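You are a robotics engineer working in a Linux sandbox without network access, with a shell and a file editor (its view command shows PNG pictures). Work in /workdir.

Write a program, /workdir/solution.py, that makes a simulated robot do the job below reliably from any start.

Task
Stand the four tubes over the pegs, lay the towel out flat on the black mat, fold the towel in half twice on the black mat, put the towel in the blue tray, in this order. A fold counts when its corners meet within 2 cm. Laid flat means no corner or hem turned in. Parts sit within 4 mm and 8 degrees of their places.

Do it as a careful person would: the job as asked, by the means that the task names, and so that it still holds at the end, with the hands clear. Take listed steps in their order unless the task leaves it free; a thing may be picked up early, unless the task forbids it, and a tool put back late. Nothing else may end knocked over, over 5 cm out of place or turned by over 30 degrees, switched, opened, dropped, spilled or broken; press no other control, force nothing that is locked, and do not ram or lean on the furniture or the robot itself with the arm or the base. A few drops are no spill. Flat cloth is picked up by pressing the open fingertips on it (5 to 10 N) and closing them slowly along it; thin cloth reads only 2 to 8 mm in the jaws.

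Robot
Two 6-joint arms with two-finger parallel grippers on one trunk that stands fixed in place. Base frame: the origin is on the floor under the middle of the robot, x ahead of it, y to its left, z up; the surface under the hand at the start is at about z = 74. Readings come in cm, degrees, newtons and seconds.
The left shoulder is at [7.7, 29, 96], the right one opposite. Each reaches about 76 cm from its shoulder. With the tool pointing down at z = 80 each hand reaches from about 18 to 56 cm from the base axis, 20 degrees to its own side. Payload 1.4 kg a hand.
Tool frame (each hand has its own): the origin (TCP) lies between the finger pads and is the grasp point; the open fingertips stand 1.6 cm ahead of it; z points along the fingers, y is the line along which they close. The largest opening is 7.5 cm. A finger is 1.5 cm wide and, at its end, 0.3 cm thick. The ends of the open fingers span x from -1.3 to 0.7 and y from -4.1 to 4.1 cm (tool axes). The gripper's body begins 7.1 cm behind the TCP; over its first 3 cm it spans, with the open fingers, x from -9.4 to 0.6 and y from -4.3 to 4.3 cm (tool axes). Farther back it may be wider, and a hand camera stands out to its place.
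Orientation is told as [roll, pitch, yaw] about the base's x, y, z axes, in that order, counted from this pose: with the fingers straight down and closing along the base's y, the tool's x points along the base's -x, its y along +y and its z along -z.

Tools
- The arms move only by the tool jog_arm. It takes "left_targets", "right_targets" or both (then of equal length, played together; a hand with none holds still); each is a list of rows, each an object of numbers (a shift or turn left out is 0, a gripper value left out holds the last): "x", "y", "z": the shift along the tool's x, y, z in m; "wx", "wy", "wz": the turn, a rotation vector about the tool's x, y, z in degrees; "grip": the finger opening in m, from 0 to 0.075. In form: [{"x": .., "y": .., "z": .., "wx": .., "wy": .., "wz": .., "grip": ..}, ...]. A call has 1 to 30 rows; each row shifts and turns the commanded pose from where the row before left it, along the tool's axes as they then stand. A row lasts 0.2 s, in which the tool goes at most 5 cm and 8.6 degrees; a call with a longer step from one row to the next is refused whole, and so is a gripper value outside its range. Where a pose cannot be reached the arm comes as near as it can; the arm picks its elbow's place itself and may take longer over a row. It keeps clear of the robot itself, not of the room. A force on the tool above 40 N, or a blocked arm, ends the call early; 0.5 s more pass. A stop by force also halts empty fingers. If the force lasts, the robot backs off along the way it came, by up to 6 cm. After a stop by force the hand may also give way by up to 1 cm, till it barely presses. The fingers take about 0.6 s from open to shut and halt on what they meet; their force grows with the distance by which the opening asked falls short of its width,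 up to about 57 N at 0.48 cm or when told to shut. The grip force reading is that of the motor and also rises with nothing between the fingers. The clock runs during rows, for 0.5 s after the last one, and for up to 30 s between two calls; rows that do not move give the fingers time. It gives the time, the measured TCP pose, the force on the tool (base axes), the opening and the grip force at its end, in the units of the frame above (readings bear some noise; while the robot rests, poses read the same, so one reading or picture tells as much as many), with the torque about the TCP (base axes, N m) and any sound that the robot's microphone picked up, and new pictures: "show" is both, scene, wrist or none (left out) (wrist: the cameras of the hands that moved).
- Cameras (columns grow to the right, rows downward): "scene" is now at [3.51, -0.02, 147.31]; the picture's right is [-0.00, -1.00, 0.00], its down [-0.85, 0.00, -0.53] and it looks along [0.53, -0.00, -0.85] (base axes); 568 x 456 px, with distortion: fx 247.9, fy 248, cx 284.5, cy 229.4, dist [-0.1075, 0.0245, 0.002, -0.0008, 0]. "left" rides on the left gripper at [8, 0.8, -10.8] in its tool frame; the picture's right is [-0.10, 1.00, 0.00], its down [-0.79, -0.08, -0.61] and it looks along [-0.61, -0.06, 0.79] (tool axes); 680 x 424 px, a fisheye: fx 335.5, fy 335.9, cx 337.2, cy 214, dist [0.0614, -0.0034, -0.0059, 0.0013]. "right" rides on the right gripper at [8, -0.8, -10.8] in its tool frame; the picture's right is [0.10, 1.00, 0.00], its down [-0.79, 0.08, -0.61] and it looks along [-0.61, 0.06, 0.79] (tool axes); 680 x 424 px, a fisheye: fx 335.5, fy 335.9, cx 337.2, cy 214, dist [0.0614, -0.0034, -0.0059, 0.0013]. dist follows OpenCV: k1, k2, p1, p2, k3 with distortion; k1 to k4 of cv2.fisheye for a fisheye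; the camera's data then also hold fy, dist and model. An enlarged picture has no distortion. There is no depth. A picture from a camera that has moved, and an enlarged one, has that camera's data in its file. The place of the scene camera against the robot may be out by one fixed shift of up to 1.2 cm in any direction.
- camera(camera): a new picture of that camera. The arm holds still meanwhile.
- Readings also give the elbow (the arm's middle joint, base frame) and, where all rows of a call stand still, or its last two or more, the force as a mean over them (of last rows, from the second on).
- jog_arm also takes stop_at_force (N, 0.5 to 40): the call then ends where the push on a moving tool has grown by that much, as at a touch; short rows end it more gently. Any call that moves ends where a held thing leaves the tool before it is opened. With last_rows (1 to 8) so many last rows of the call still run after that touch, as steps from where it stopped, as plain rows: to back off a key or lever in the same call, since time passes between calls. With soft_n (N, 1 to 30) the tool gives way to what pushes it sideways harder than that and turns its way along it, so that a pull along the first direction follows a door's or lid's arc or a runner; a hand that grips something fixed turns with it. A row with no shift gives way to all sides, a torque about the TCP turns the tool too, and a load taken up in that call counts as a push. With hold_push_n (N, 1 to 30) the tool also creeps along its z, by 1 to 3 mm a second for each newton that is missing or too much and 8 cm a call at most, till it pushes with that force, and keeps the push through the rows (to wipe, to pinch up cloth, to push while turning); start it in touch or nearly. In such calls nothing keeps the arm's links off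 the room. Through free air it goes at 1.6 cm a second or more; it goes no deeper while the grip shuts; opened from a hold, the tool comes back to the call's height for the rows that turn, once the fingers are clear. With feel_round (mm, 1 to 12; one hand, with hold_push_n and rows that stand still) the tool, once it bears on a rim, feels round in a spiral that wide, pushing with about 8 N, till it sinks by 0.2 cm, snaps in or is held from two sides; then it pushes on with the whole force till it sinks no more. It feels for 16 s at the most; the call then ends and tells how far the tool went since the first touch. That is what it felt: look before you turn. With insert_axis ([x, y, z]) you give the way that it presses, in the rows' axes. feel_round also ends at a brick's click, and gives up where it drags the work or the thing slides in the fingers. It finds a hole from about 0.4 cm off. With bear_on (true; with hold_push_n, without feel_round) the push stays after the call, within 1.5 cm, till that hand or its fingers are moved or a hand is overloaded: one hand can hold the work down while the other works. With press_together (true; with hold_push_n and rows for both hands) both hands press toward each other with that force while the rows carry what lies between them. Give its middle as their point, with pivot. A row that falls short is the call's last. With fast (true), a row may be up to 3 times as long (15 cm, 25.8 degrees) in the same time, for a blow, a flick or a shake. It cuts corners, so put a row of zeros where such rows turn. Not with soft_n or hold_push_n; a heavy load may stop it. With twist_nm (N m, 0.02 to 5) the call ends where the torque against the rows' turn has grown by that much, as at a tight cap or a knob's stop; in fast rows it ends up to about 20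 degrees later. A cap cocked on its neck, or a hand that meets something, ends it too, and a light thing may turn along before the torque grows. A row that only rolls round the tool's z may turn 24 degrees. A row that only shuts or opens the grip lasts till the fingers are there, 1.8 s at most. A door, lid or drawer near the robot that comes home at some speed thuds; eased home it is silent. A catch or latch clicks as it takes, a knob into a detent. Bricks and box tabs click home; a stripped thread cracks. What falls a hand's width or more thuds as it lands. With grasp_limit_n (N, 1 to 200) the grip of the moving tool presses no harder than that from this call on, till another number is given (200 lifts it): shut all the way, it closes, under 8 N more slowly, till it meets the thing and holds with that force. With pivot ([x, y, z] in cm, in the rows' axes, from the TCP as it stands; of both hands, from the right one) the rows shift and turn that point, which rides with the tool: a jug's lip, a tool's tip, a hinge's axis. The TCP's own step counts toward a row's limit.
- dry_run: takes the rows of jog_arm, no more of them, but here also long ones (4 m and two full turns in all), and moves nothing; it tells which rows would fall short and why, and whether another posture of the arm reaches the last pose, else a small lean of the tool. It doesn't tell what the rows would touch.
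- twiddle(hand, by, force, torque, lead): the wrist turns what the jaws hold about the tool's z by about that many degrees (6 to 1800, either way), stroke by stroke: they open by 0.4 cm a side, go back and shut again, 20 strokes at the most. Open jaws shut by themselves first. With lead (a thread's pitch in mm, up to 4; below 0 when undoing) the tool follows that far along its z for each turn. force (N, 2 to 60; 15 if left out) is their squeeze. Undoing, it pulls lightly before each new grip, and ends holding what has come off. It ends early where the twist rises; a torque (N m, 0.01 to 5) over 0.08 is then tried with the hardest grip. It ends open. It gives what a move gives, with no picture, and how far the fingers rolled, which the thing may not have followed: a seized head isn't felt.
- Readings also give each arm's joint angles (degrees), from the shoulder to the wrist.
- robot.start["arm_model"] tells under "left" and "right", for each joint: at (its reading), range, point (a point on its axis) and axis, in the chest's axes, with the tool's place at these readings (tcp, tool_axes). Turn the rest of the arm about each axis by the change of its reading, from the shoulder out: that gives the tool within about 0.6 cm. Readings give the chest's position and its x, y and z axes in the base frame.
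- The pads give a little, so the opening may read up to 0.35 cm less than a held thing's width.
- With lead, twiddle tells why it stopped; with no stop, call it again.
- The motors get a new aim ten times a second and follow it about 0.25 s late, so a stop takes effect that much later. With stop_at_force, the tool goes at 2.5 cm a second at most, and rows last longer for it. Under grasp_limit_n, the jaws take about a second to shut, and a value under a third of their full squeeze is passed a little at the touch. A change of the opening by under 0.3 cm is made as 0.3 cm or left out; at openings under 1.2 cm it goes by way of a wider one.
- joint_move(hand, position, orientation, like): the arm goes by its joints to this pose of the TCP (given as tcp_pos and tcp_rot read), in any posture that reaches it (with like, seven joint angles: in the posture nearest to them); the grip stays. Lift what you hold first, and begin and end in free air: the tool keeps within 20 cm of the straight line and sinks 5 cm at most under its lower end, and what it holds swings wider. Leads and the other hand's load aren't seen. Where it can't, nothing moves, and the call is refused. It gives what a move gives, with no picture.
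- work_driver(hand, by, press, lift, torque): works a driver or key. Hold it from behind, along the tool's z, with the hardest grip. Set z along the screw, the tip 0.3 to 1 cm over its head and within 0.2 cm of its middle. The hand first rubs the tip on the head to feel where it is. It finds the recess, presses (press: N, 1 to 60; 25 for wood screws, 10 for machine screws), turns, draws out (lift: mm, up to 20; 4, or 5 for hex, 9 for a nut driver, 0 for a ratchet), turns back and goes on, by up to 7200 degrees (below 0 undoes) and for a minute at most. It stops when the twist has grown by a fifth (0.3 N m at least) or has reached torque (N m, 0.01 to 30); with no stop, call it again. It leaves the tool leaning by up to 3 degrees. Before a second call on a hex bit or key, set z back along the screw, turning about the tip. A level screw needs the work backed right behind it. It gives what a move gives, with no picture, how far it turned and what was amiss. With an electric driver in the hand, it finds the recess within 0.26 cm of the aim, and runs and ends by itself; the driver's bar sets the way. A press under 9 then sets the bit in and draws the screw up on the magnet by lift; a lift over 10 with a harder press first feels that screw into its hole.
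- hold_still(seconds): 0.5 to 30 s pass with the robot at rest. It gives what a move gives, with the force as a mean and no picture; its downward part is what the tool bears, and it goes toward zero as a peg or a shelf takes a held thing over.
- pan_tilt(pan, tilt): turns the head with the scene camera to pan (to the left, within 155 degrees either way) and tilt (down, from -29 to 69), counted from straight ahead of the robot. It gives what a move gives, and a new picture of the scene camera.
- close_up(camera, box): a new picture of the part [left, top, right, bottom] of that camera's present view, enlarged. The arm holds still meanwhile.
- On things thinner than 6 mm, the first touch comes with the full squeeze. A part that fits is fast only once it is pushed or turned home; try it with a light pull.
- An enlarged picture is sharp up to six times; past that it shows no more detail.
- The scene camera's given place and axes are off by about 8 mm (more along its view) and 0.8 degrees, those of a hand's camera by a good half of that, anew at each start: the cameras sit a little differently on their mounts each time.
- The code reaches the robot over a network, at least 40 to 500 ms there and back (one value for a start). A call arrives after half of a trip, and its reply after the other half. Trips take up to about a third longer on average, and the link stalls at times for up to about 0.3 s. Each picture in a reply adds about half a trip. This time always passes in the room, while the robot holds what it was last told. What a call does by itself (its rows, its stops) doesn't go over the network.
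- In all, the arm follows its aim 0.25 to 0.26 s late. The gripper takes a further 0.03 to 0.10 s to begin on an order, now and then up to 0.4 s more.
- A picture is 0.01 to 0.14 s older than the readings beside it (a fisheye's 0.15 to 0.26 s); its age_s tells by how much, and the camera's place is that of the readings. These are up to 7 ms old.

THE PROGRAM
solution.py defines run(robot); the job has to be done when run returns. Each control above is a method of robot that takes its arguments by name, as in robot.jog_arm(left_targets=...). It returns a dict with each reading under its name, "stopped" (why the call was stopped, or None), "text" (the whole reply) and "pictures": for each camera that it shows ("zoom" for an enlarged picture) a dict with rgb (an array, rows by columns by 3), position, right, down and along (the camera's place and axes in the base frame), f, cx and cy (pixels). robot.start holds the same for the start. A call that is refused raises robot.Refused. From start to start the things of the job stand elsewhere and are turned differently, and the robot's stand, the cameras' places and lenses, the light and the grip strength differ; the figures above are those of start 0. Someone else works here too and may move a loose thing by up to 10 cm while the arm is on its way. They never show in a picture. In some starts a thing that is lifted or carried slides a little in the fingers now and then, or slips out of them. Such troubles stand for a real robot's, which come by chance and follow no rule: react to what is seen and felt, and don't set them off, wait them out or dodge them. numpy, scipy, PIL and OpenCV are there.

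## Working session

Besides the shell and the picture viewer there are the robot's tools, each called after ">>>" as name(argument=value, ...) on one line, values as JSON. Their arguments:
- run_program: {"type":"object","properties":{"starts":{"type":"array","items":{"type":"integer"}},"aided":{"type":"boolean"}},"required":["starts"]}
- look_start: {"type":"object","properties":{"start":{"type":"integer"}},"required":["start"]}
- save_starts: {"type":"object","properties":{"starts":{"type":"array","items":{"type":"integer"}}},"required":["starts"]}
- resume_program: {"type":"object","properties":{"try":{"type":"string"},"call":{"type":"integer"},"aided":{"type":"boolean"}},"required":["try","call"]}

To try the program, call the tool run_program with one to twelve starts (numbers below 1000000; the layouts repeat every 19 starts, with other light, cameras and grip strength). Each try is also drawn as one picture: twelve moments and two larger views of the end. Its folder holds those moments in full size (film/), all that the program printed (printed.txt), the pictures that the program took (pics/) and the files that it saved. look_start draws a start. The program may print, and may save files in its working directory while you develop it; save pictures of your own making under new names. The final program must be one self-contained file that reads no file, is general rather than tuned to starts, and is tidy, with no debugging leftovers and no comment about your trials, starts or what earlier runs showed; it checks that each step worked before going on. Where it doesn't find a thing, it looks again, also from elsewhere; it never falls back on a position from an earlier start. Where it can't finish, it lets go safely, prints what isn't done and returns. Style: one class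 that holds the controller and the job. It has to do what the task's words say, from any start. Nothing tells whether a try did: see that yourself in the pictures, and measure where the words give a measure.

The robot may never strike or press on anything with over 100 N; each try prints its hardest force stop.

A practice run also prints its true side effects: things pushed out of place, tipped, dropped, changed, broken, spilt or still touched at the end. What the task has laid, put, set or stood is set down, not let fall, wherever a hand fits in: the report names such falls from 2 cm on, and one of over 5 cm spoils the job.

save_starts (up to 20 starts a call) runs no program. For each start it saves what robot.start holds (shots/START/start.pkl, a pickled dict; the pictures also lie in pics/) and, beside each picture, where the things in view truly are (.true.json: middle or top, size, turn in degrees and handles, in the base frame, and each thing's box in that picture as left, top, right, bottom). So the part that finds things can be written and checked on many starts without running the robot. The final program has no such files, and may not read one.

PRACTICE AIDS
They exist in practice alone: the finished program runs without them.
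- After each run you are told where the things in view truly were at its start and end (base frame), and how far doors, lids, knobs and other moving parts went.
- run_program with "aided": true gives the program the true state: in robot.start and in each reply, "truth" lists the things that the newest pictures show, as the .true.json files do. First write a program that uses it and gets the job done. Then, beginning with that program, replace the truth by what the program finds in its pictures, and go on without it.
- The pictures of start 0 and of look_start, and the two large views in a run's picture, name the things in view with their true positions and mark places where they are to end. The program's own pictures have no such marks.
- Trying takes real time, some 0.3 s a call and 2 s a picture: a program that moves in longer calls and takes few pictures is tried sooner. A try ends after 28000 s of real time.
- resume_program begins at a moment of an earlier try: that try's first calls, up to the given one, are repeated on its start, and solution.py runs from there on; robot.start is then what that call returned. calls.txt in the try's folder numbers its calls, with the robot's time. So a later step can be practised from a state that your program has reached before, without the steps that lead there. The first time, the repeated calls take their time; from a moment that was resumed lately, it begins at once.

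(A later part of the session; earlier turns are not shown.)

```bash
cd /workdir; ls; wc -l src/*.py dev/bench.py dev/mixin.py; cat src/a_head.py src/b_geom.py src/c_motion.py
```

```text
dev
old
pics
runs
shots
solution.py
src
src_bak_0545
start0
  100 src/a_head.py
  174 src/b_geom.py
  139 src/c_motion.py
  219 src/d_cam.py
  120 src/e_tubes_see.py
  161 src/f_tubes.py
  178 src/g_cloth_see.py
  242 src/h_cloth.py
   94 src/i_fold.py
   31 dev/bench.py
   86 dev/mixin.py
 1544 total
"""Stand four tubes over the pegs, spread the towel, fold it twice and put it in the tray.

Lengths are in cm and angles in degrees.  A pose is (position, 3 x 3 axes) of a hand's TCP.
"""
import contextlib
import itertools

import cv2
import numpy as np
from scipy import ndimage
from scipy.optimize import least_squares
from scipy.spatial.transform import Rotation

HANDS = ("left", "right")
OTHER = {"left": "right", "right": "left"}
SIDE = {"left": 1, "right": -1}
AHEAD, LEFT, UP = np.eye(3)
FINGERS_DOWN = np.diag([-1.0, 1.0, -1.0])

# The arm, with the joints in the order: yaw, shoulder, elbow, wrist pitch, wrist side, roll.
ARM_BASE = {"left": np.array([6.0, 30.0, 96.0]), "right": np.array([6.0, -30.0, 96.0])}
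SHOULDER, UPPER_ARM, FOREARM, WRIST, HAND = 2.0, 26.4, (24.5, 6.0), 7.4, np.array([4.4, 0, 16.63])
LINKS = (([0, 0, 0], 2, 1, 0), ([SHOULDER, 0, 0], 1, 1, 0), ([0, 0, UPPER_ARM], 1, 1, 90),  # offset, axis, sign, zero
         ([FOREARM[0], 0, FOREARM[1]], 1, 1, 90), ([0, 0, -WRIST], 0, 1, 0), ([0, 0, 0], 2, -1, 0))
JOINT_LOW = np.array([-140.0, -75.0, 29.0, -88.0, -88.0, -118.0])  # a straighter elbow wobbles
JOINT_HIGH = np.array([140.0, 118.0, 175.0, 88.0, 88.0, 118.0])
FRICTION = np.array([0.35, 1.3, 0.9, 0.75, 0.9, 0.8])  # how far a moving joint trails its aim
SAG = np.array([0.0, 0.2, 0.0, 0.1, 0.0, 0.0])
LAG = np.array([0.0, 0.0, 0.0, 0.7, 0.5, 0.5])  # in rows: the wrist follows later than the arm
STIFFNESS = np.array([80.0, 80.0, 80.0, 10.0, 10.0, 10.0])  # N m / rad
ROW_NAMES, ROW_LIMITS = ("x", "y", "z", "wx", "wy", "wz"), np.array([0.0495, 8.5])
FINGERTIP = np.array([0.0, 0.0, 1.6])
# The robot's shape: balls that hold hand, forearm and upper arm, points on the hand's body and
# camera (both in the tool's axes), and the rounded front edge (x, z, radius) of its plate.
HAND_BALLS = np.array([[0, 0, 0], [-4.4, 0, -9], [8, 0, -10.8], [-4.4, 0, -17]])
BALL_SIZES = np.r_[3.5, 7.7, 3.5, 6.5, [6.0] * 3, 8.0, [3.0] * 7]
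HAND_SKIN = np.array([*itertools.product((-9.4, -6, -2.7, 0.6), (-4.3, -1.4, 1.4, 4.3), (-7.1,)),
                      *itertools.product((-9.4, 0.6), (-4.3, -1.4, 1.4, 4.3), (-10, -13)),
                      *itertools.product((6, 10), (-2.5, 0, 2.5), (-12.6, -9))])
FINGER_SKIN = np.array([[x, side * (3 - z / 4), z] for side in (1, -1) for z in (1.6, -0.5, -2.5, -4.5, -6.5)
                        for x in (0.5, min(z, 0) - 1)])
PLATE_EDGE = (14.1, 82.3, 3.5)
PLATE_TOP = np.array([[15, 15, 86], [15, -15, 86], [7, -15, 86], [7, 15, 86]])
ROOM = 2.0  # what is wanted round the arm
# What the hand hides of its own camera's picture, and how unsure the calibrated figures are.
OWN_HAND = np.array([[60, 424], [85, 310], [165, 200], [235, 148], [280, 148], [275, 315],
                     [395, 315], [395, 148], [450, 148], [520, 200], [600, 310], [620, 424]])
ARM_DOUBT = np.r_[2, 2, 2, 3, 3, 3, 0.5, 0.5, 1.2, 1.2, 1.2, 0.3, 0.3, 0.3, 0.3, 0.3, 0.5, 0.4, 0.4, 0.4]
SCENE_DOUBT = np.r_[1.0, 1.0, 1.2, 0.8, 0.8, 0.8]
# Postures over the mat for calibrating: ahead, outward, height; heading inward, lean, tip inward.
CALIBRATION = ((-19, 18, 20, -20, 10, 30), (-7, 12, 11, -20, -30, 10), (-5, 1, 11, -30, -20, 10),
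               (-8, 6, 11, -50, 20, 30), (6, 7, 11, 0, 20, 0), (-16, -2, 20, 30, 10, 0),
               (3, 17, 14, 110, 20, -10), (-17, 16, 14, 70, -20, -10))

TABLE_Z, MAT_Z = 74.0, 74.3
BASE_Z = 75.45  # of the drainer
TUBE = np.array([[0, 1.33], [6.25, 1.33], [6.5, 1.13]])  # rings: height, radius
PEG = np.array([[0, 0.85], [3.2, 0.85], [3.6, 0.45]])
PEG_SPACING = 6.0
PEG_BIAS = 0.2  # how much farther off than the held tube a peg seems to the hand's camera
CELL = 0.1  # of plan views
GREY = 60.0  # pictures are balanced so that dark grey has this value
TOWEL = (33.5, 25.5)  # length and width
HEM = (1.1, 3.6)  # how far the outermost red stripes may be from the towel's edges
CHECK = 5.0  # from stripe to stripe
TRAY, TRAY_FLOOR, TRAY_RIM = np.array([11.0, 9.0]), 74.4, 76.2  # half its length and width, and its heights
FLING = 14.0  # cm a row: so fast that the cloth's free edge trails behind
PASSES = 24  # how often the towel may be laid anew
# The arch of a fold: the part of the way, the height as a share of the way, the parts of the bulge and of the last tilt.
FOLD = ((0.1, 0.15, 0.33, -0.3), (0.3, 0.34, 1, 0), (0.5, 0.4, 1, 0.35), (0.73, 0.27, 1, 0.85), (0.91, 0.11, 0.35, 1), (1, 0, 0, 1))


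class Unfinished(Exception):
    """A step could not be done."""


class Blocked(Unfinished):
    """A hand met something, or lost what it held."""


class Job:
    """The controller and the job."""

    def __init__(self, robot):
        self.robot = robot
        self.now = dict(robot.start)
        self.arm_error = {hand: np.zeros(len(ARM_DOUBT)) for hand in HANDS}
        self.scene_error = np.zeros(6)
        self.gains = {}
        self.sightings = []
        self.mat = None  # x, y, yaw, half depth, half width
        self.wall = np.inf  # its y
        self.obstacles = []  # upright cylinders: x, y, radius, top
        self.sent, self.goal, self.lead = {}, {}, {}
        self.tube = None  # foot and axis, in the tool's axes, of the tube that is held
        self.tabs = {}  # how the cloth lies in each hand that holds it
        self.dice = np.random.default_rng(0)  # so that a step is not tried twice in the very same way
        turns = np.stack(self.every(*[np.arange(-96, 97, 12)] * 3), -1)
        self.nudges = Rotation.from_rotvec(turns[self.length(turns) < 100], degrees=True).as_matrix()

    # ------------------------------------------------------------------ geometry

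    @staticmethod
    def turn(vector):
        """Rotation matrix of a rotation vector."""
        return cv2.Rodrigues(np.radians(np.asarray(vector, float)))[0]

    @staticmethod
    def turn_between(a, b):
        """Rotation vector, in the axes a, that leads from the axes a to the axes b."""
        return Rotation.from_matrix(np.swapaxes(a, -1, -2) @ b).as_rotvec(degrees=True)

    @staticmethod
    def angle_between(a, b):
        return np.degrees(np.arccos(np.clip(((a * b).sum((-2, -1)) - 1) / 2, -1, 1)))

    @staticmethod
    def about(axis, angle):
        """Rotation matrices for angles about the x, y or z axis (0, 1 or 2)."""
        c, s = np.cos(np.radians(angle)), np.sin(np.radians(angle))
        i, j = (axis + 1) % 3, (axis + 2) % 3
        m = np.zeros(np.shape(angle) + (3, 3))
        m[..., axis, axis], m[..., i, i], m[..., j, j], m[..., j, i], m[..., i, j] = 1, c, c, s, -s
        return m

    @staticmethod
    def length(v):
        return np.linalg.norm(v, axis=-1)

    def unit(self, v):
        return np.asarray(v, float) / (self.length(v)[..., None] + 1e-12)

    @staticmethod
    def heading(v):
        return np.degrees(np.arctan2(v[..., 1], v[..., 0]))

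    def level(self, heading):
        """Level unit vector with this heading."""
        return self.about(2, heading)[..., 0]

    @staticmethod
    def every(*ranges):
        """All combinations of the values, as one flat array for each range."""
        return [values.ravel() for values in np.meshgrid(*ranges, indexing="ij")]

    def axes(self, heading=0.0, lean=0.0, side=0.0):
        """Tool axes: the fingers lean from straight down toward the heading, then to its left."""
        return self.about(2, heading) @ self.about(1, np.negative(lean)) @ self.about(0, side) @ FINGERS_DOWN

    def chain(self, hand, q):
        """Nominal pose at the joint angles q, and each joint's point and axis."""
        p, frame, points, spins = ARM_BASE[hand] + 0 * q[..., :3], np.eye(3), [], []
        for joint, (offset, axis, sign, zero) in enumerate(LINKS):
            p = p + frame @ offset
            frame = frame @ self.about(axis, sign * (q[..., joint] - zero))
            points.append(p)
            spins.append(sign * frame[..., axis])
        frame = frame @ FINGERS_DOWN
        return (p + frame @ HAND, frame), np.stack(points, -2), np.stack(spins, -2)

    def solve(self, hand, pose):
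        """Nominal joint angles for a pose; out of reach the elbow comes out under its limit."""
        p, frame = pose
        wrist = p - frame @ HAND - ARM_BASE[hand]
        yaw = self.heading(wrist)
        frame = self.about(2, -yaw) @ frame
        side, pitch = np.arcsin(np.clip(frame[..., 1, 2], -1, 1)), np.arctan2(frame[..., 0, 2], -frame[..., 2, 2])
        roll = np.arctan2(frame[..., 1, 0], frame[..., 1, 1])
        r = self.length(wrist[..., :2]) - SHOULDER - WRIST * np.sin(pitch)
        h = wrist[..., 2] + WRIST * np.cos(pitch)
        fore = np.hypot(*FOREARM)
        c = (r * r + h * h - UPPER_ARM ** 2 - fore ** 2) / (2 * UPPER_ARM * fore)
        crook = np.arctan2(FOREARM[1], FOREARM[0])
        straightest = np.cos(np.radians(JOINT_LOW[2]) - crook)
        bend = np.arccos(np.clip(c, -1, straightest))
        shoulder = np.arctan2(r, h) - np.arctan2(fore * np.sin(bend), UPPER_ARM + fore * np.cos(bend))
        shoulder, elbow, pitch, side, roll = np.degrees([shoulder, bend + crook, pitch, side, roll])
        beyond = 40 * np.maximum(c - straightest, 0)
        return np.stack([yaw, shoulder, elbow - beyond, 180 - pitch - shoulder - elbow, side, roll], -1)

    @staticmethod
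    def joint_errors(q, error):
        """True less read joint angles: fixed offsets, and the bending under the arm's weight."""
        upper, fore = np.sin(np.radians(q[..., 1:2])), np.sin(np.radians(q[..., 1:2] + q[..., 2:3] - 14))
        return error[:6] + error[6] * (upper + fore) * np.eye(6)[1] + error[7] * fore * np.eye(6)[2]

    def true_pose(self, hand, q, error=None):
        """Where the hand really is when its joints read q."""
        error = self.arm_error[hand] if error is None else error
        p, frame = self.chain(hand, q + self.joint_errors(q, error))[0]
        tilt = self.turn(error[11:14])
        return ARM_BASE[hand] + error[8:11] + (p - ARM_BASE[hand]) @ tilt.T, tilt @ frame

    def joints_for(self, hand, pose):
        """The joint readings at which the hand really has this pose."""
        error = self.arm_error[hand]
        tilt = self.turn(error[11:14])
        q = self.solve(hand, (ARM_BASE[hand] + (pose[0] - ARM_BASE[hand] - error[8:11]) @ tilt, tilt.T @ pose[1]))
        return q - self.joint_errors(q, error)

    def joints(self, hand):
        q = np.delete(np.array(self.now[hand + "_joint angles"], float), 2) - [0, 0, 0, 0, 90, 0]
        return q * ([-1, 1, 1, 1, 1, -1] if hand == "left" else [1, 1, 1, 1, -1, 1])

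    def pose(self, hand):
        return self.true_pose(hand, self.joints(hand))

    def aim(self, hand):
        """The pose that the hand was last sent to."""
        return self.true_pose(hand, self.goal[hand])

    @staticmethod
    def at_tip(tip, frame):
        """The pose that puts the fingertips at a point."""
        return np.asarray(tip, float) - frame @ FINGERTIP, frame

    def tip(self, hand):
        p, frame = self.pose(hand)
        return p + frame @ FINGERTIP

    def bearing(self, hand, point):
        return self.heading(point - ARM_BASE[hand])

    # ------------------------------------------------------------- room to move

    @staticmethod
    def carried(pose, points):
        """Where points that are given in the tool's axes lie at a pose."""
        return pose[0][..., None, :] + points @ np.swapaxes(pose[1], -1, -2)

    def balls(self, hand, q):
        """The middles of the balls (BALL_SIZES) that hold the hand, the forearm and the upper arm."""
        pose, points, _ = self.chain(hand, q)
        shoulder, elbow, wrist = np.moveaxis(points[..., 1:4, :], -2, 0)
        return np.concatenate([self.carried(pose, HAND_BALLS), np.linspace(wrist, elbow, 4, axis=-2),
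                               np.linspace(elbow, shoulder, 7, axis=-2)], -2)

    def gap(self, balls, others, sizes=BALL_SIZES, other_sizes=BALL_SIZES):
        between = self.length(balls[..., :, None, :] - others[..., None, :, :])
        return (between - sizes[:, None] - other_sizes).min((-2, -1))

    def room(self, hand, pose, other=None):
        """How far, in cm, the arm at poses stays from its limits, the robot, the wall and what is on the table.

        other is the pose of the other hand, where that one matters.
        """
        q = self.joints_for(hand, pose)
        balls, skin = self.balls(hand, q), self.carried(pose, HAND_SKIN)
        plate = np.hypot(np.maximum(balls[..., :4, 0] - PLATE_EDGE[0], 0), balls[..., :4, 2] - PLATE_EDGE[1])
        rooms = [np.minimum(q - JOINT_LOW, JOINT_HIGH - q).min(-1) / 3,
                 (plate - PLATE_EDGE[2] - BALL_SIZES[:4]).min(-1),
                 self.gap(balls[..., :4, :], balls[..., 8:, :], BALL_SIZES[:4], BALL_SIZES[8:]),
                 (self.wall - balls[..., 1] - BALL_SIZES).min(-1),
                 skin[..., 2].min(-1) - TABLE_Z]
        skin = np.concatenate([skin, self.carried(pose, FINGER_SKIN)], -2)
        for x, y, radius, top in self.obstacles:
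            apart = np.maximum(self.length(skin[..., :2] - [x, y]) - radius, skin[..., 2] - top).min(-1)
            rooms.append(np.where(self.length(pose[0][..., :2] - [x, y]) < 1.5, np.inf, apart))  # between the fingers
        if other is not None:
            rooms.append(self.gap(balls, self.balls(OTHER[hand], self.joints_for(OTHER[hand], other))))
        return np.min(rooms, axis=0)

    def best(self, hand, tips, frames, cost, other=None):
        """The number of the cheapest of the axes with room at all its fingertip points, and that room."""
        room = np.min([self.room(hand, self.at_tip(tip, frames), other) for tip in tips], axis=0)
        number = np.argmin(cost + 40 * np.maximum(ROOM - room, 0))
        return number, room[number]

    def easy(self, hand, tip, frame, before, other=None):
        """The fingertips at a point, with axes that have room and are near to the given ones and to those before."""
        frames = frame @ self.nudges
        cost = self.angle_between(frame, frames) + 0.5 * self.angle_between(before, frames)
        return self.at_tip(tip, frames[self.best(hand, [tip], frames, cost, other)[0]])

    # -------------------------------------------------------------------- motion

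    def call(self, tool, **arguments):
        reply = getattr(self.robot, tool)(**arguments)
        self.now.update(reply)
        return reply

    def swing(self, hand, q):
        """Go to joint angles by the robot's own joint move, which also tells what it aims at; True if it got there."""
        p, frame = self.chain(hand, q)[0]
        angles = Rotation.from_matrix(frame @ FINGERS_DOWN).as_euler("xyz", degrees=True)
        try:
            there = not self.call("joint_move", hand=hand, position=p.tolist(), orientation=angles.tolist())["stopped"]
        except self.robot.Refused:
            there = False
        self.sent[hand] = q if there else self.joints(hand)
        return there

    def take_over(self, hand, q):
        """Start afresh from joint angles."""
        self.swing(hand, q)
        self.goal[hand], self.lead[hand] = self.sent[hand], np.zeros(6)

    def send(self, aims, grips=None, fast=False):
        """Play joint aims (hand: list) and openings (hand: one number, or one for each of the first aims)."""
        path, firsts = [dict(self.sent)], []
        for aim in zip(*aims.values()):
            for parts in itertools.count(1):
                steps = {hand: np.linspace(path[-1][hand], q, parts + 1) for hand, q in zip(aims, aim)}
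                if all(np.all(self.length(self.rows(hand, steps[hand]).reshape(-1, 2, 3)) < ROW_LIMITS * (3 if fast else 1))
                       for hand in aims):
                    break
            firsts.append(len(path) - 1)
            path += [{hand: steps[hand][i + 1] for hand in aims} for i in range(parts)]
        rows = {hand: [dict(zip(ROW_NAMES, row)) for row in self.rows(hand, np.array([q[hand] for q in path])).tolist()]
                for hand in aims}
        for hand, openings in (grips or {}).items():
            for first, opening in zip(firsts, np.atleast_1d(openings)):
                rows[hand][first]["grip"] = float(opening) / 100
        for first in range(0, len(path) - 1, 30):
            reply = self.call("jog_arm", fast=fast, **{hand + "_targets": rows[hand][first:first + 30] for hand in aims})
            self.sent.update(path[:first + 31][-1])
            short = [hand for hand in aims if hand + " hand out of reach" in reply["text"]]
            if reply["stopped"] or not all(self.swing(hand, self.sent[hand]) for hand in short):
                for hand in aims:
                    self.take_over(hand, self.joints(hand))
                raise Blocked(reply["stopped"] or "a pose was out of reach")

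    def rows(self, hand, path):
        """The rows of jog_arm that lead along a path of joint angles."""
        p, frames = self.chain(hand, path)[0]
        shifts = np.einsum("nij,ni->nj", frames[:-1], np.diff(p, axis=0)) / 100
        return np.c_[shifts, self.turn_between(frames[:-1], frames[1:])]

    def follow(self, paths, grips=None, fast=False, press=0.0):
        """Follow paths of joint angles, each joint's aim leading it by its friction and its lag.

        press is the force (N) with which the fingertips are to bear down meanwhile.
        """
        aims = {hand: [] for hand in paths}
        for hand, path in paths.items():
            for q in np.clip([*path, path[-1]], JOINT_LOW + 1, JOINT_HIGH - 1):
                change, self.goal[hand] = q - self.goal[hand], q
                self.lead[hand] = np.clip(self.lead[hand] + 6 * change, -FRICTION, FRICTION)
                (p, frame), points, spins = self.chain(hand, q)
                torque = np.cross(spins, p + frame @ FINGERTIP - points) @ UP * -press / 100
                ahead = self.lead[hand] + np.clip(LAG * change, -6, 6) + np.degrees(torque / STIFFNESS)
                aims[hand].append(np.clip(q + ahead - SAG, JOINT_LOW, JOINT_HIGH))
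        self.send(aims, grips, fast)

    def line(self, a, b, count):
        turn = self.turn_between(a[1], b[1])
        return [(a[0] + (b[0] - a[0]) * s, a[1] @ self.turn(turn * s))
                for s in np.arange(1, count + 1) / count]

    def glide(self, ways, step=3.5, grips=None):
        """Move hands together in straight lines through their lists of poses."""
        at = {hand: self.aim(hand) for hand in ways}
        paths = {hand: [] for hand in ways}
        for poses in zip(*ways.values()):
            to = dict(zip(ways, poses))
            count = 1 + int(max(max(self.length(to[hand][0] - at[hand][0]) / step,
                                    self.angle_between(at[hand][1], to[hand][1]) / max(7.5, 1.7 * step)) for hand in ways))
            for hand in ways:
                paths[hand] += [self.joints_for(hand, pose) for pose in self.line(at[hand], to[hand], count)]
            at = to
        self.follow(paths, grips, fast=step > 5)

    def move(self, hand, *poses, step=3.5, grip=None):
        self.glide({hand: poses}, step, None if grip is None else {hand: grip})

    def sweep(self, poses, grip=None):
        """Move hands (hand: pose) through free air, evenly in their joints, in an arch if need be."""
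        ends = {hand: np.array([self.goal[hand], self.joints_for(hand, pose)]) for hand, pose in poses.items()}
        count = max(int(np.ptp(ends[hand], axis=0).max() / 15) + 2 for hand in ends)
        arch = np.sin(np.linspace(0, np.pi, count + 1))[:, None] * UP
        paths = {}
        for hand in ends:
            p, frame = self.true_pose(hand, np.linspace(*ends[hand], count + 1))
            p[:, 2] = np.maximum(p[:, 2], np.linspace(p[0, 2], p[-1, 2], count + 1))
            ways = (p + np.arange(0, 13, 3)[:, None, None] * arch, frame)
            room = np.minimum(self.room(hand, (ways[0], np.broadcast_to(frame, (5, *frame.shape)))), ROOM)
            paths[hand] = self.joints_for(hand, (ways[0][np.argmax(room.sum(1).round(1))], frame))[1:]
        self.follow(paths, None if grip is None else dict.fromkeys(paths, grip))

    def settle(self, *hands, within=0.2, tries=4):
        """Nudge the joints that friction has left short, till the hands are where they were sent."""
        for _ in range(tries):
            aims = {}
            for hand in hands:
                (p, frame), (goal, goal_frame) = self.pose(hand), self.aim(hand)
                if max(np.linalg.norm(p - goal), np.linalg.norm(self.turn_between(frame, goal_frame)) / 6) < within:
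                    continue
                short, lead = self.goal[hand] - self.joints(hand), self.lead[hand]
                pushing = short * lead > 0
                nudged = np.where(pushing, np.sign(short) * np.maximum(np.abs(lead + short), 0.8 * FRICTION),
                                  0.8 * FRICTION * np.sign(short))
                self.lead[hand] = np.clip(np.where(np.abs(short) > within / 2, nudged, lead),
                                          -2.5 * FRICTION, 2.5 * FRICTION)
                aims[hand] = [np.clip(self.goal[hand] + self.lead[hand] - SAG, JOINT_LOW, JOINT_HIGH)]
            if not aims:
                return
            self.send(aims)

    def grip(self, openings):
        """Open or shut fingers (hand: opening) while the hands stand."""
        self.send({hand: [self.sent[hand]] for hand in openings}, openings)

    def squeeze(self, hands, force):
        """Limit how hard, and so how fast, the fingers shut."""
        for hand in hands:
            self.call("jog_arm", grasp_limit_n=force, **{hand + "_targets": [{"x": 0}]})

    def parked(self, hand):
        return ARM_BASE[hand] + [13.5, -1 if hand == "left" else -5, 0], self.axes(-15 if hand == "left" else -5)

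    def park(self, *hands):
        self.sweep({hand: self.parked(hand) for hand in hands})
```

```bash
cd /workdir; cat src/h_cloth.py
```

```text
    # ---------------------------------------------------------- handling the towel

    def hold(self, hand, edge, inward, deep, out, dip=1.5, offs=(0, -10, 10), other=None, edges=None):
        """How to pinch the cloth at a point of its edge: one fingertip lands that deep inward, the other that far out.

        dip is the tilt that lets both touch, and offs are the turns that the pinch may have.  edges, at a
        corner, are the directions of the edge that is to be stretched between the hands and of the other one.
        """
        off, flip, lean = self.every(offs, (90, -90), range(-30, 61, 10))
        heading = self.heading(inward) + off
        inward = self.level(heading)
        frames = Rotation.from_rotvec(dip * np.cross(inward, UP), degrees=True).as_matrix() @ self.axes(heading + flip, lean)
        tips = np.r_[edge[:2], MAT_Z + (deep + out) / 2 * np.radians(dip - 1.5)] + (deep - out) / 2 * inward
        cost = 0.3 * np.abs(lean) + 0.4 * np.abs(off) - 5 * self.level(heading + flip) @ self.level(self.bearing(hand, edge))
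        if edges is not None:
            cost += 30 * (frames[..., 0] @ (edges[0] - edges[1]) > 0)
        i, room = self.best(hand, [tips, tips + 7 * UP], frames, cost, other)
        tab = None if edges is None else edges @ self.turn(90 * np.cross(inward[i], UP)) @ frames[i]
        return dict(tip=tips[i], frame=frames[i], room=room, opening=deep + out, inward=inward[i], tab=tab)

    def corner_hold(self, hand, corner, toward=None, other=None, bite=1.3):
        """How to pinch a corner; toward is the direction of its edge to the other hand, if that is known."""
        edges = corner["edges"]
        spot = corner["tip"] + bite * edges.sum(0)
        if toward is None:
            return self.hold(hand, spot, edges.sum(0), 1.3, bite + 1.4, offs=range(-45, 46, 15), other=other)
        edges = edges[np.argsort(-edges @ toward)]
        offs = np.arange(0, 91, 15) * np.cross(edges[1], edges[0])[2]
        return self.hold(hand, spot, edges[1], 1.3, bite + 1.4, offs=offs, other=other, edges=edges)

    def pinch(self, holds, force=10.0):
        """Press the open fingertips down and close them slowly along the cloth."""
        def above(height):
            return {hand: self.at_tip(hold["tip"] + height * UP, hold["frame"]) for hand, hold in holds.items()}

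        widest = max(hold["opening"] for hold in holds.values())
        self.sweep(above(7), grip=widest)
        self.glide({hand: [pose] for hand, pose in above(1.4).items()}, step=2.5)
        self.settle(*holds, within=0.25, tries=3)
        self.glide({hand: [pose] for hand, pose in above(0).items()}, step=0.7)
        self.follow({hand: [self.goal[hand]] for hand in holds}, press=force)
        openings = np.r_[np.arange(widest - 0.33, 0.8, -0.33), 0, 0]
        try:
            self.send({hand: [self.sent[hand]] * len(openings) for hand in holds}, dict.fromkeys(holds, openings))
        except Blocked:  # cloth that shifts between the closing fingers is taken for lost
            self.grip(dict.fromkeys(holds, 0))
        self.tabs.update({hand: hold["tab"] for hand, hold in holds.items()})

    def lift(self, holds, height=2.0):
        """Lift what was pinched a little; True if all hands then hold cloth."""
        self.glide({hand: [self.at_tip(self.tip(hand) + height * UP, hold["frame"])] for hand, hold in holds.items()}, step=1.5)
        return all(map(self.holding, holds))

    def holding(self, hand):
        return hand in self.tabs and 0.05 < self.now[hand + "_width"] < 2.4

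    def lead_tips(self, ways, step=3.5):
        """Lead fingertips through points with axes near to wanted ones (hand: list of both)."""
        at = {hand: self.aim(hand) for hand in ways}
        poses = {hand: [] for hand in ways}
        for stage in zip(*ways.values()):
            at = {hand: self.at_tip(tip, at[hand][1]) for hand, (tip, _) in zip(ways, stage)}
            for hand, (tip, frame) in zip(ways, stage):
                at[hand] = self.easy(hand, tip, frame, at[hand][1], at.get(OTHER[hand]))
                poses[hand].append(at[hand])
        self.glide(poses, step)

    def let_go(self, outward, low=0.4, fall=0.3):
        """Open the fingers a little and stroke the pinched edges flat, outward (hand: direction), and park.

        The strokes end that low, and begin by fall higher.
        """
        self.grip(dict.fromkeys(outward, 1.5))
        ways = {}
        for hand, out in outward.items():
            start, frame = np.r_[self.tip(hand)[:2], MAT_Z], self.aim(hand)[1]
            strokes = ((0.4, low + fall), (1.5, low + 0.7 * fall), (2.5, low + 0.2 * fall), (3.7, low), (4, 3.5), (2.5, 10))
            ways[hand] = [(start + far * out + height * UP, frame) for far, height in strokes]
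            self.tabs.pop(hand, None)
        self.lead_tips({hand: way[:-1] for hand, way in ways.items()}, step=1.4)
        self.lead_tips({hand: way[-1:] for hand, way in ways.items()})
        self.park(*outward)

    def put_down(self):
        """After a mishap: lower what is still held onto the mat, let go of it and park."""
        for hand in sorted(HANDS, key=self.holding):
            if self.holding(hand) and self.tip(hand)[2] > MAT_Z + 4:
                with contextlib.suppress(Blocked):
                    self.carry({held: [[*self.mat[:2], MAT_Z + 2.5] + 12 * SIDE[held] * LEFT]
                                for held in filter(self.holding, HANDS)}, 0)
            self.tabs.pop(hand, None)
            with contextlib.suppress(Blocked):
                self.grip({hand: 3.5})
                self.lead_tips({hand: [(np.maximum(self.tip(hand), [27, -99, MAT_Z + 12]), self.aim(hand)[1])]}, step=2)
            with contextlib.suppress(Blocked):
                self.park(hand)

    # --------------------------------------------------------- spreading the towel

    def carry(self, ways, tilts, yaw=0.0, step=3.5):
        """Lead the fingertips through points (hand: list), the cloth leaving the jaws tilted that far toward a yaw."""
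        def axes(hand, tilt):
            tab = self.tabs[hand]
            if tab is None:
                tab = np.array([[0, -SIDE[hand] * 0.87, 0.5], [0, SIDE[hand] * 0.5, 0.87]])
            sheet = np.array([-SIDE[hand] * LEFT, -UP]) @ (self.about(2, yaw) @ self.about(1, -tilt)).T
            return Rotation.align_vectors(sheet, tab)[0].as_matrix()

        self.lead_tips({hand: [(tip, axes(hand, tilt)) for tip, tilt in zip(tips, np.broadcast_to(tilts, len(tips)))]
                        for hand, tips in ways.items()}, step)

    def span(self):
        return self.length(self.tip("left") - self.tip("right"))

    def abreast(self, middles, width, yaw=0.0):
        """Ways for both hands, that far apart, about a way of the middle between them."""
        return {hand: np.array(middles) + SIDE[hand] * width / 2 * self.level(yaw + 90) for hand in HANDS}

    def home(self):
        """Where the middle of the spread towel's near edge belongs: on the mat, and in good reach."""
        return np.array([np.clip(44.5, self.mat[0] - 1.5, self.mat[0] + 2.9) - TOWEL[1] / 2,
                         np.clip(2, self.mat[1] - 2, self.mat[1] + 2), MAT_Z])

    def hang(self):
        """Lift the cloth that both hands hold clear of the mat and stretch it; gives the length between them."""
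        width = np.clip(self.span() - 3, 17, 27)
        top = np.array([52, self.home()[1], MAT_Z + TOWEL[0] + 4])
        self.carry({hand: [self.tip(hand) + 14 * UP, way[0]] for hand, way in self.abreast([top], width).items()}, (0, 20))
        while width - self.span() < 1.2 and width < 44 and all(map(self.holding, HANDS)):
            width += 2
            self.carry(self.abreast([top], width), 20, step=1)
        return self.span()

    def lay(self, width):
        """Fling the cloth that hangs from both hands onto the mat, toward the robot, and let go.

        Held by a short edge it is laid askew, which brings a long edge into reach.
        """
        near, depth, yaw = self.home() + 2.2 * AHEAD, TOWEL[1], 0
        if width < 27:
            near, depth, yaw = np.array([34, self.mat[1] - 6, MAT_Z]), TOWEL[0] - 2, 25
        away = self.level(yaw)
        self.carry(self.abreast([near + (depth + 3) * away + (depth + 4) * UP], width, yaw), 20, yaw)
        self.call("hold_still", seconds=0.5)
        way = near + np.outer([0.9, 0.62, 0.32, 0.05], (depth + 3) * away) + np.outer([1.03, 0.75, 0.38, 0.11], depth * UP)
        self.carry(self.abreast(way, width, yaw), 30, yaw, FLING)
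        self.carry(self.abreast([near + 1.5 * UP], width, yaw), 40, yaw, 1.5)
        self.let_go({hand: self.level(yaw + 180 - 30 * SIDE[hand]) for hand in HANDS}, fall=0.1)

    def trail(self, hand):
        """Let the cloth hang from one hand, fling it onto the mat toward that hand's side, and let go."""
        way = np.array([[0, -12, 38], [0, -9, 35], [0, 0, 26], [0, 10, 16], [0, 16, 7], [0, 18, 2]]) * [1, SIDE[hand], 1]
        way = way + [min(self.mat[0] + 2, 45), self.mat[1], MAT_Z]
        self.tabs[hand] = None
        self.carry({hand: [np.r_[self.tip(hand)[:2], way[0, 2] - 6], way[0]]}, 30)
        self.call("hold_still", seconds=0.5)
        self.carry({hand: way[1:-1]}, 30, step=FLING)
        self.carry({hand: way[-1:]}, 10, step=1.5)
        self.let_go({hand: SIDE[hand] * LEFT}, low=1.0)

    def fetch_towel(self):
        """Grip the heaped towel wherever it lies, deeper till the fingers hold some of it, and trail it onto the mat."""
        spot = self.find_heap() + [-2, 0, 0] + self.dice.uniform(-2, 2, 3) * [1, 1, 0]
        hand = "left" if spot[1] > 0 else "right"
        heading, lean = self.every(self.bearing(hand, spot) + np.array([0, -20, 20]), range(0, 61, 10))
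        frames, spot[2] = self.axes(heading, lean), TABLE_Z + 0.8
        frame = frames[self.best(hand, [spot, spot + 10 * UP], frames, 0.3 * lean + 0.1 * np.abs(heading - heading[0]))[0]]
        self.sweep({hand: self.at_tip(spot + 11 * UP, frame)}, grip=2.5)
        self.tabs[hand] = None
        for height in (1.6, 0.8, 0):
            self.move(hand, self.at_tip(spot + (height + 2.5) * UP, frame), step=2, grip=2.5)
            self.settle(hand)
            self.move(hand, self.at_tip(spot + height * UP, frame), step=1.5)
            self.grip({hand: 0})
            if self.now[hand + "_width"] > 0.13:
                break
        self.move(hand, self.at_tip(spot + 11 * UP, frame))
        if not self.holding(hand):
            raise Blocked("the fingers got no hold of the towel")
        self.trail(hand)

    def pair(self, plan, bite):
        """Holds for both hands at the two tips that promise most: best the ends of a long edge."""
        pairs = []
        for left, right in itertools.permutations(self.tips(plan), 2):
            apart, toward = self.length(right["tip"] - left["tip"]), self.unit(right["tip"] - left["tip"])
            edge = min((left["edges"] @ toward).max(), (-right["edges"] @ toward).max()) > 0.87
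            long = TOWEL[0] - 5 < apart < TOWEL[0] + 1.5
            cost = (left["doubt"] + right["doubt"] - 2 * edge - long * (1 + 3 * edge) + 0.3 * max(22 - apart, 0)
                    + toward[1] - 0.03 * (left["tip"][0] + right["tip"][0]) + self.dice.uniform(0, 1))
            if apart > 15 and toward[1] < 0.3:
                pairs.append((cost, left, right, toward if edge else None))
        for _, left, right, toward in sorted(pairs, key=lambda pair: pair[0]):
            first = self.corner_hold("left", left, toward, bite=bite)
            second = self.corner_hold("right", right, None if toward is None else -toward,
                                      self.at_tip(first["tip"], first["frame"]), bite)
            if min(first["room"], second["room"]) > 0.5:
                return {"left": first, "right": second}
        return None

    def lay_anew(self, plan, misses):
        """Pick the towel up by two tips and lay it down again; True if both hands held it.

        misses tells how often in a row that has failed.
        """
        holds = self.pair(plan, 1.3 + 0.4 * (misses % 3)) if plan["area"] > 150 and misses < 4 else None
        if holds is None:
            self.fetch_towel()
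            return True
        self.pinch(holds)
        if self.lift(holds):
            width = self.hang()
            if all(map(self.holding, HANDS)):
                self.lay(width - 0.3)
                return True
        elif misses < 2 or not any(map(self.holding, HANDS)):
            self.let_go({hand: -hold["inward"] for hand, hold in holds.items()}, low=0.6)
            return False
        for hand in filter(self.holding, HANDS):
            self.tabs.pop(OTHER[hand])
            self.grip({OTHER[hand]: 3.5})
            self.move(OTHER[hand], (self.aim(OTHER[hand])[0] + 5 * UP, self.aim(OTHER[hand])[1]))
            self.park(OTHER[hand])
            self.trail(hand)
            return True
        raise Blocked("the towel slipped out of the fingers")

    def spread_towel(self):
        """Lay the towel anew till it is seen to lie flat on the mat; gives its corners."""
        misses = 0
        for passes in range(PASSES):
            plan = self.see_towel()
            corners = self.flat(plan, passes / PASSES)
            if corners is not None:
                return plan, corners
            try:
                misses = 0 if self.lay_anew(plan, misses) else misses + 1
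            except Blocked as trouble:
                print("while spreading the towel:", trouble)
                self.put_down()
                misses += 1
        raise Unfinished("the towel would not lie flat")
```

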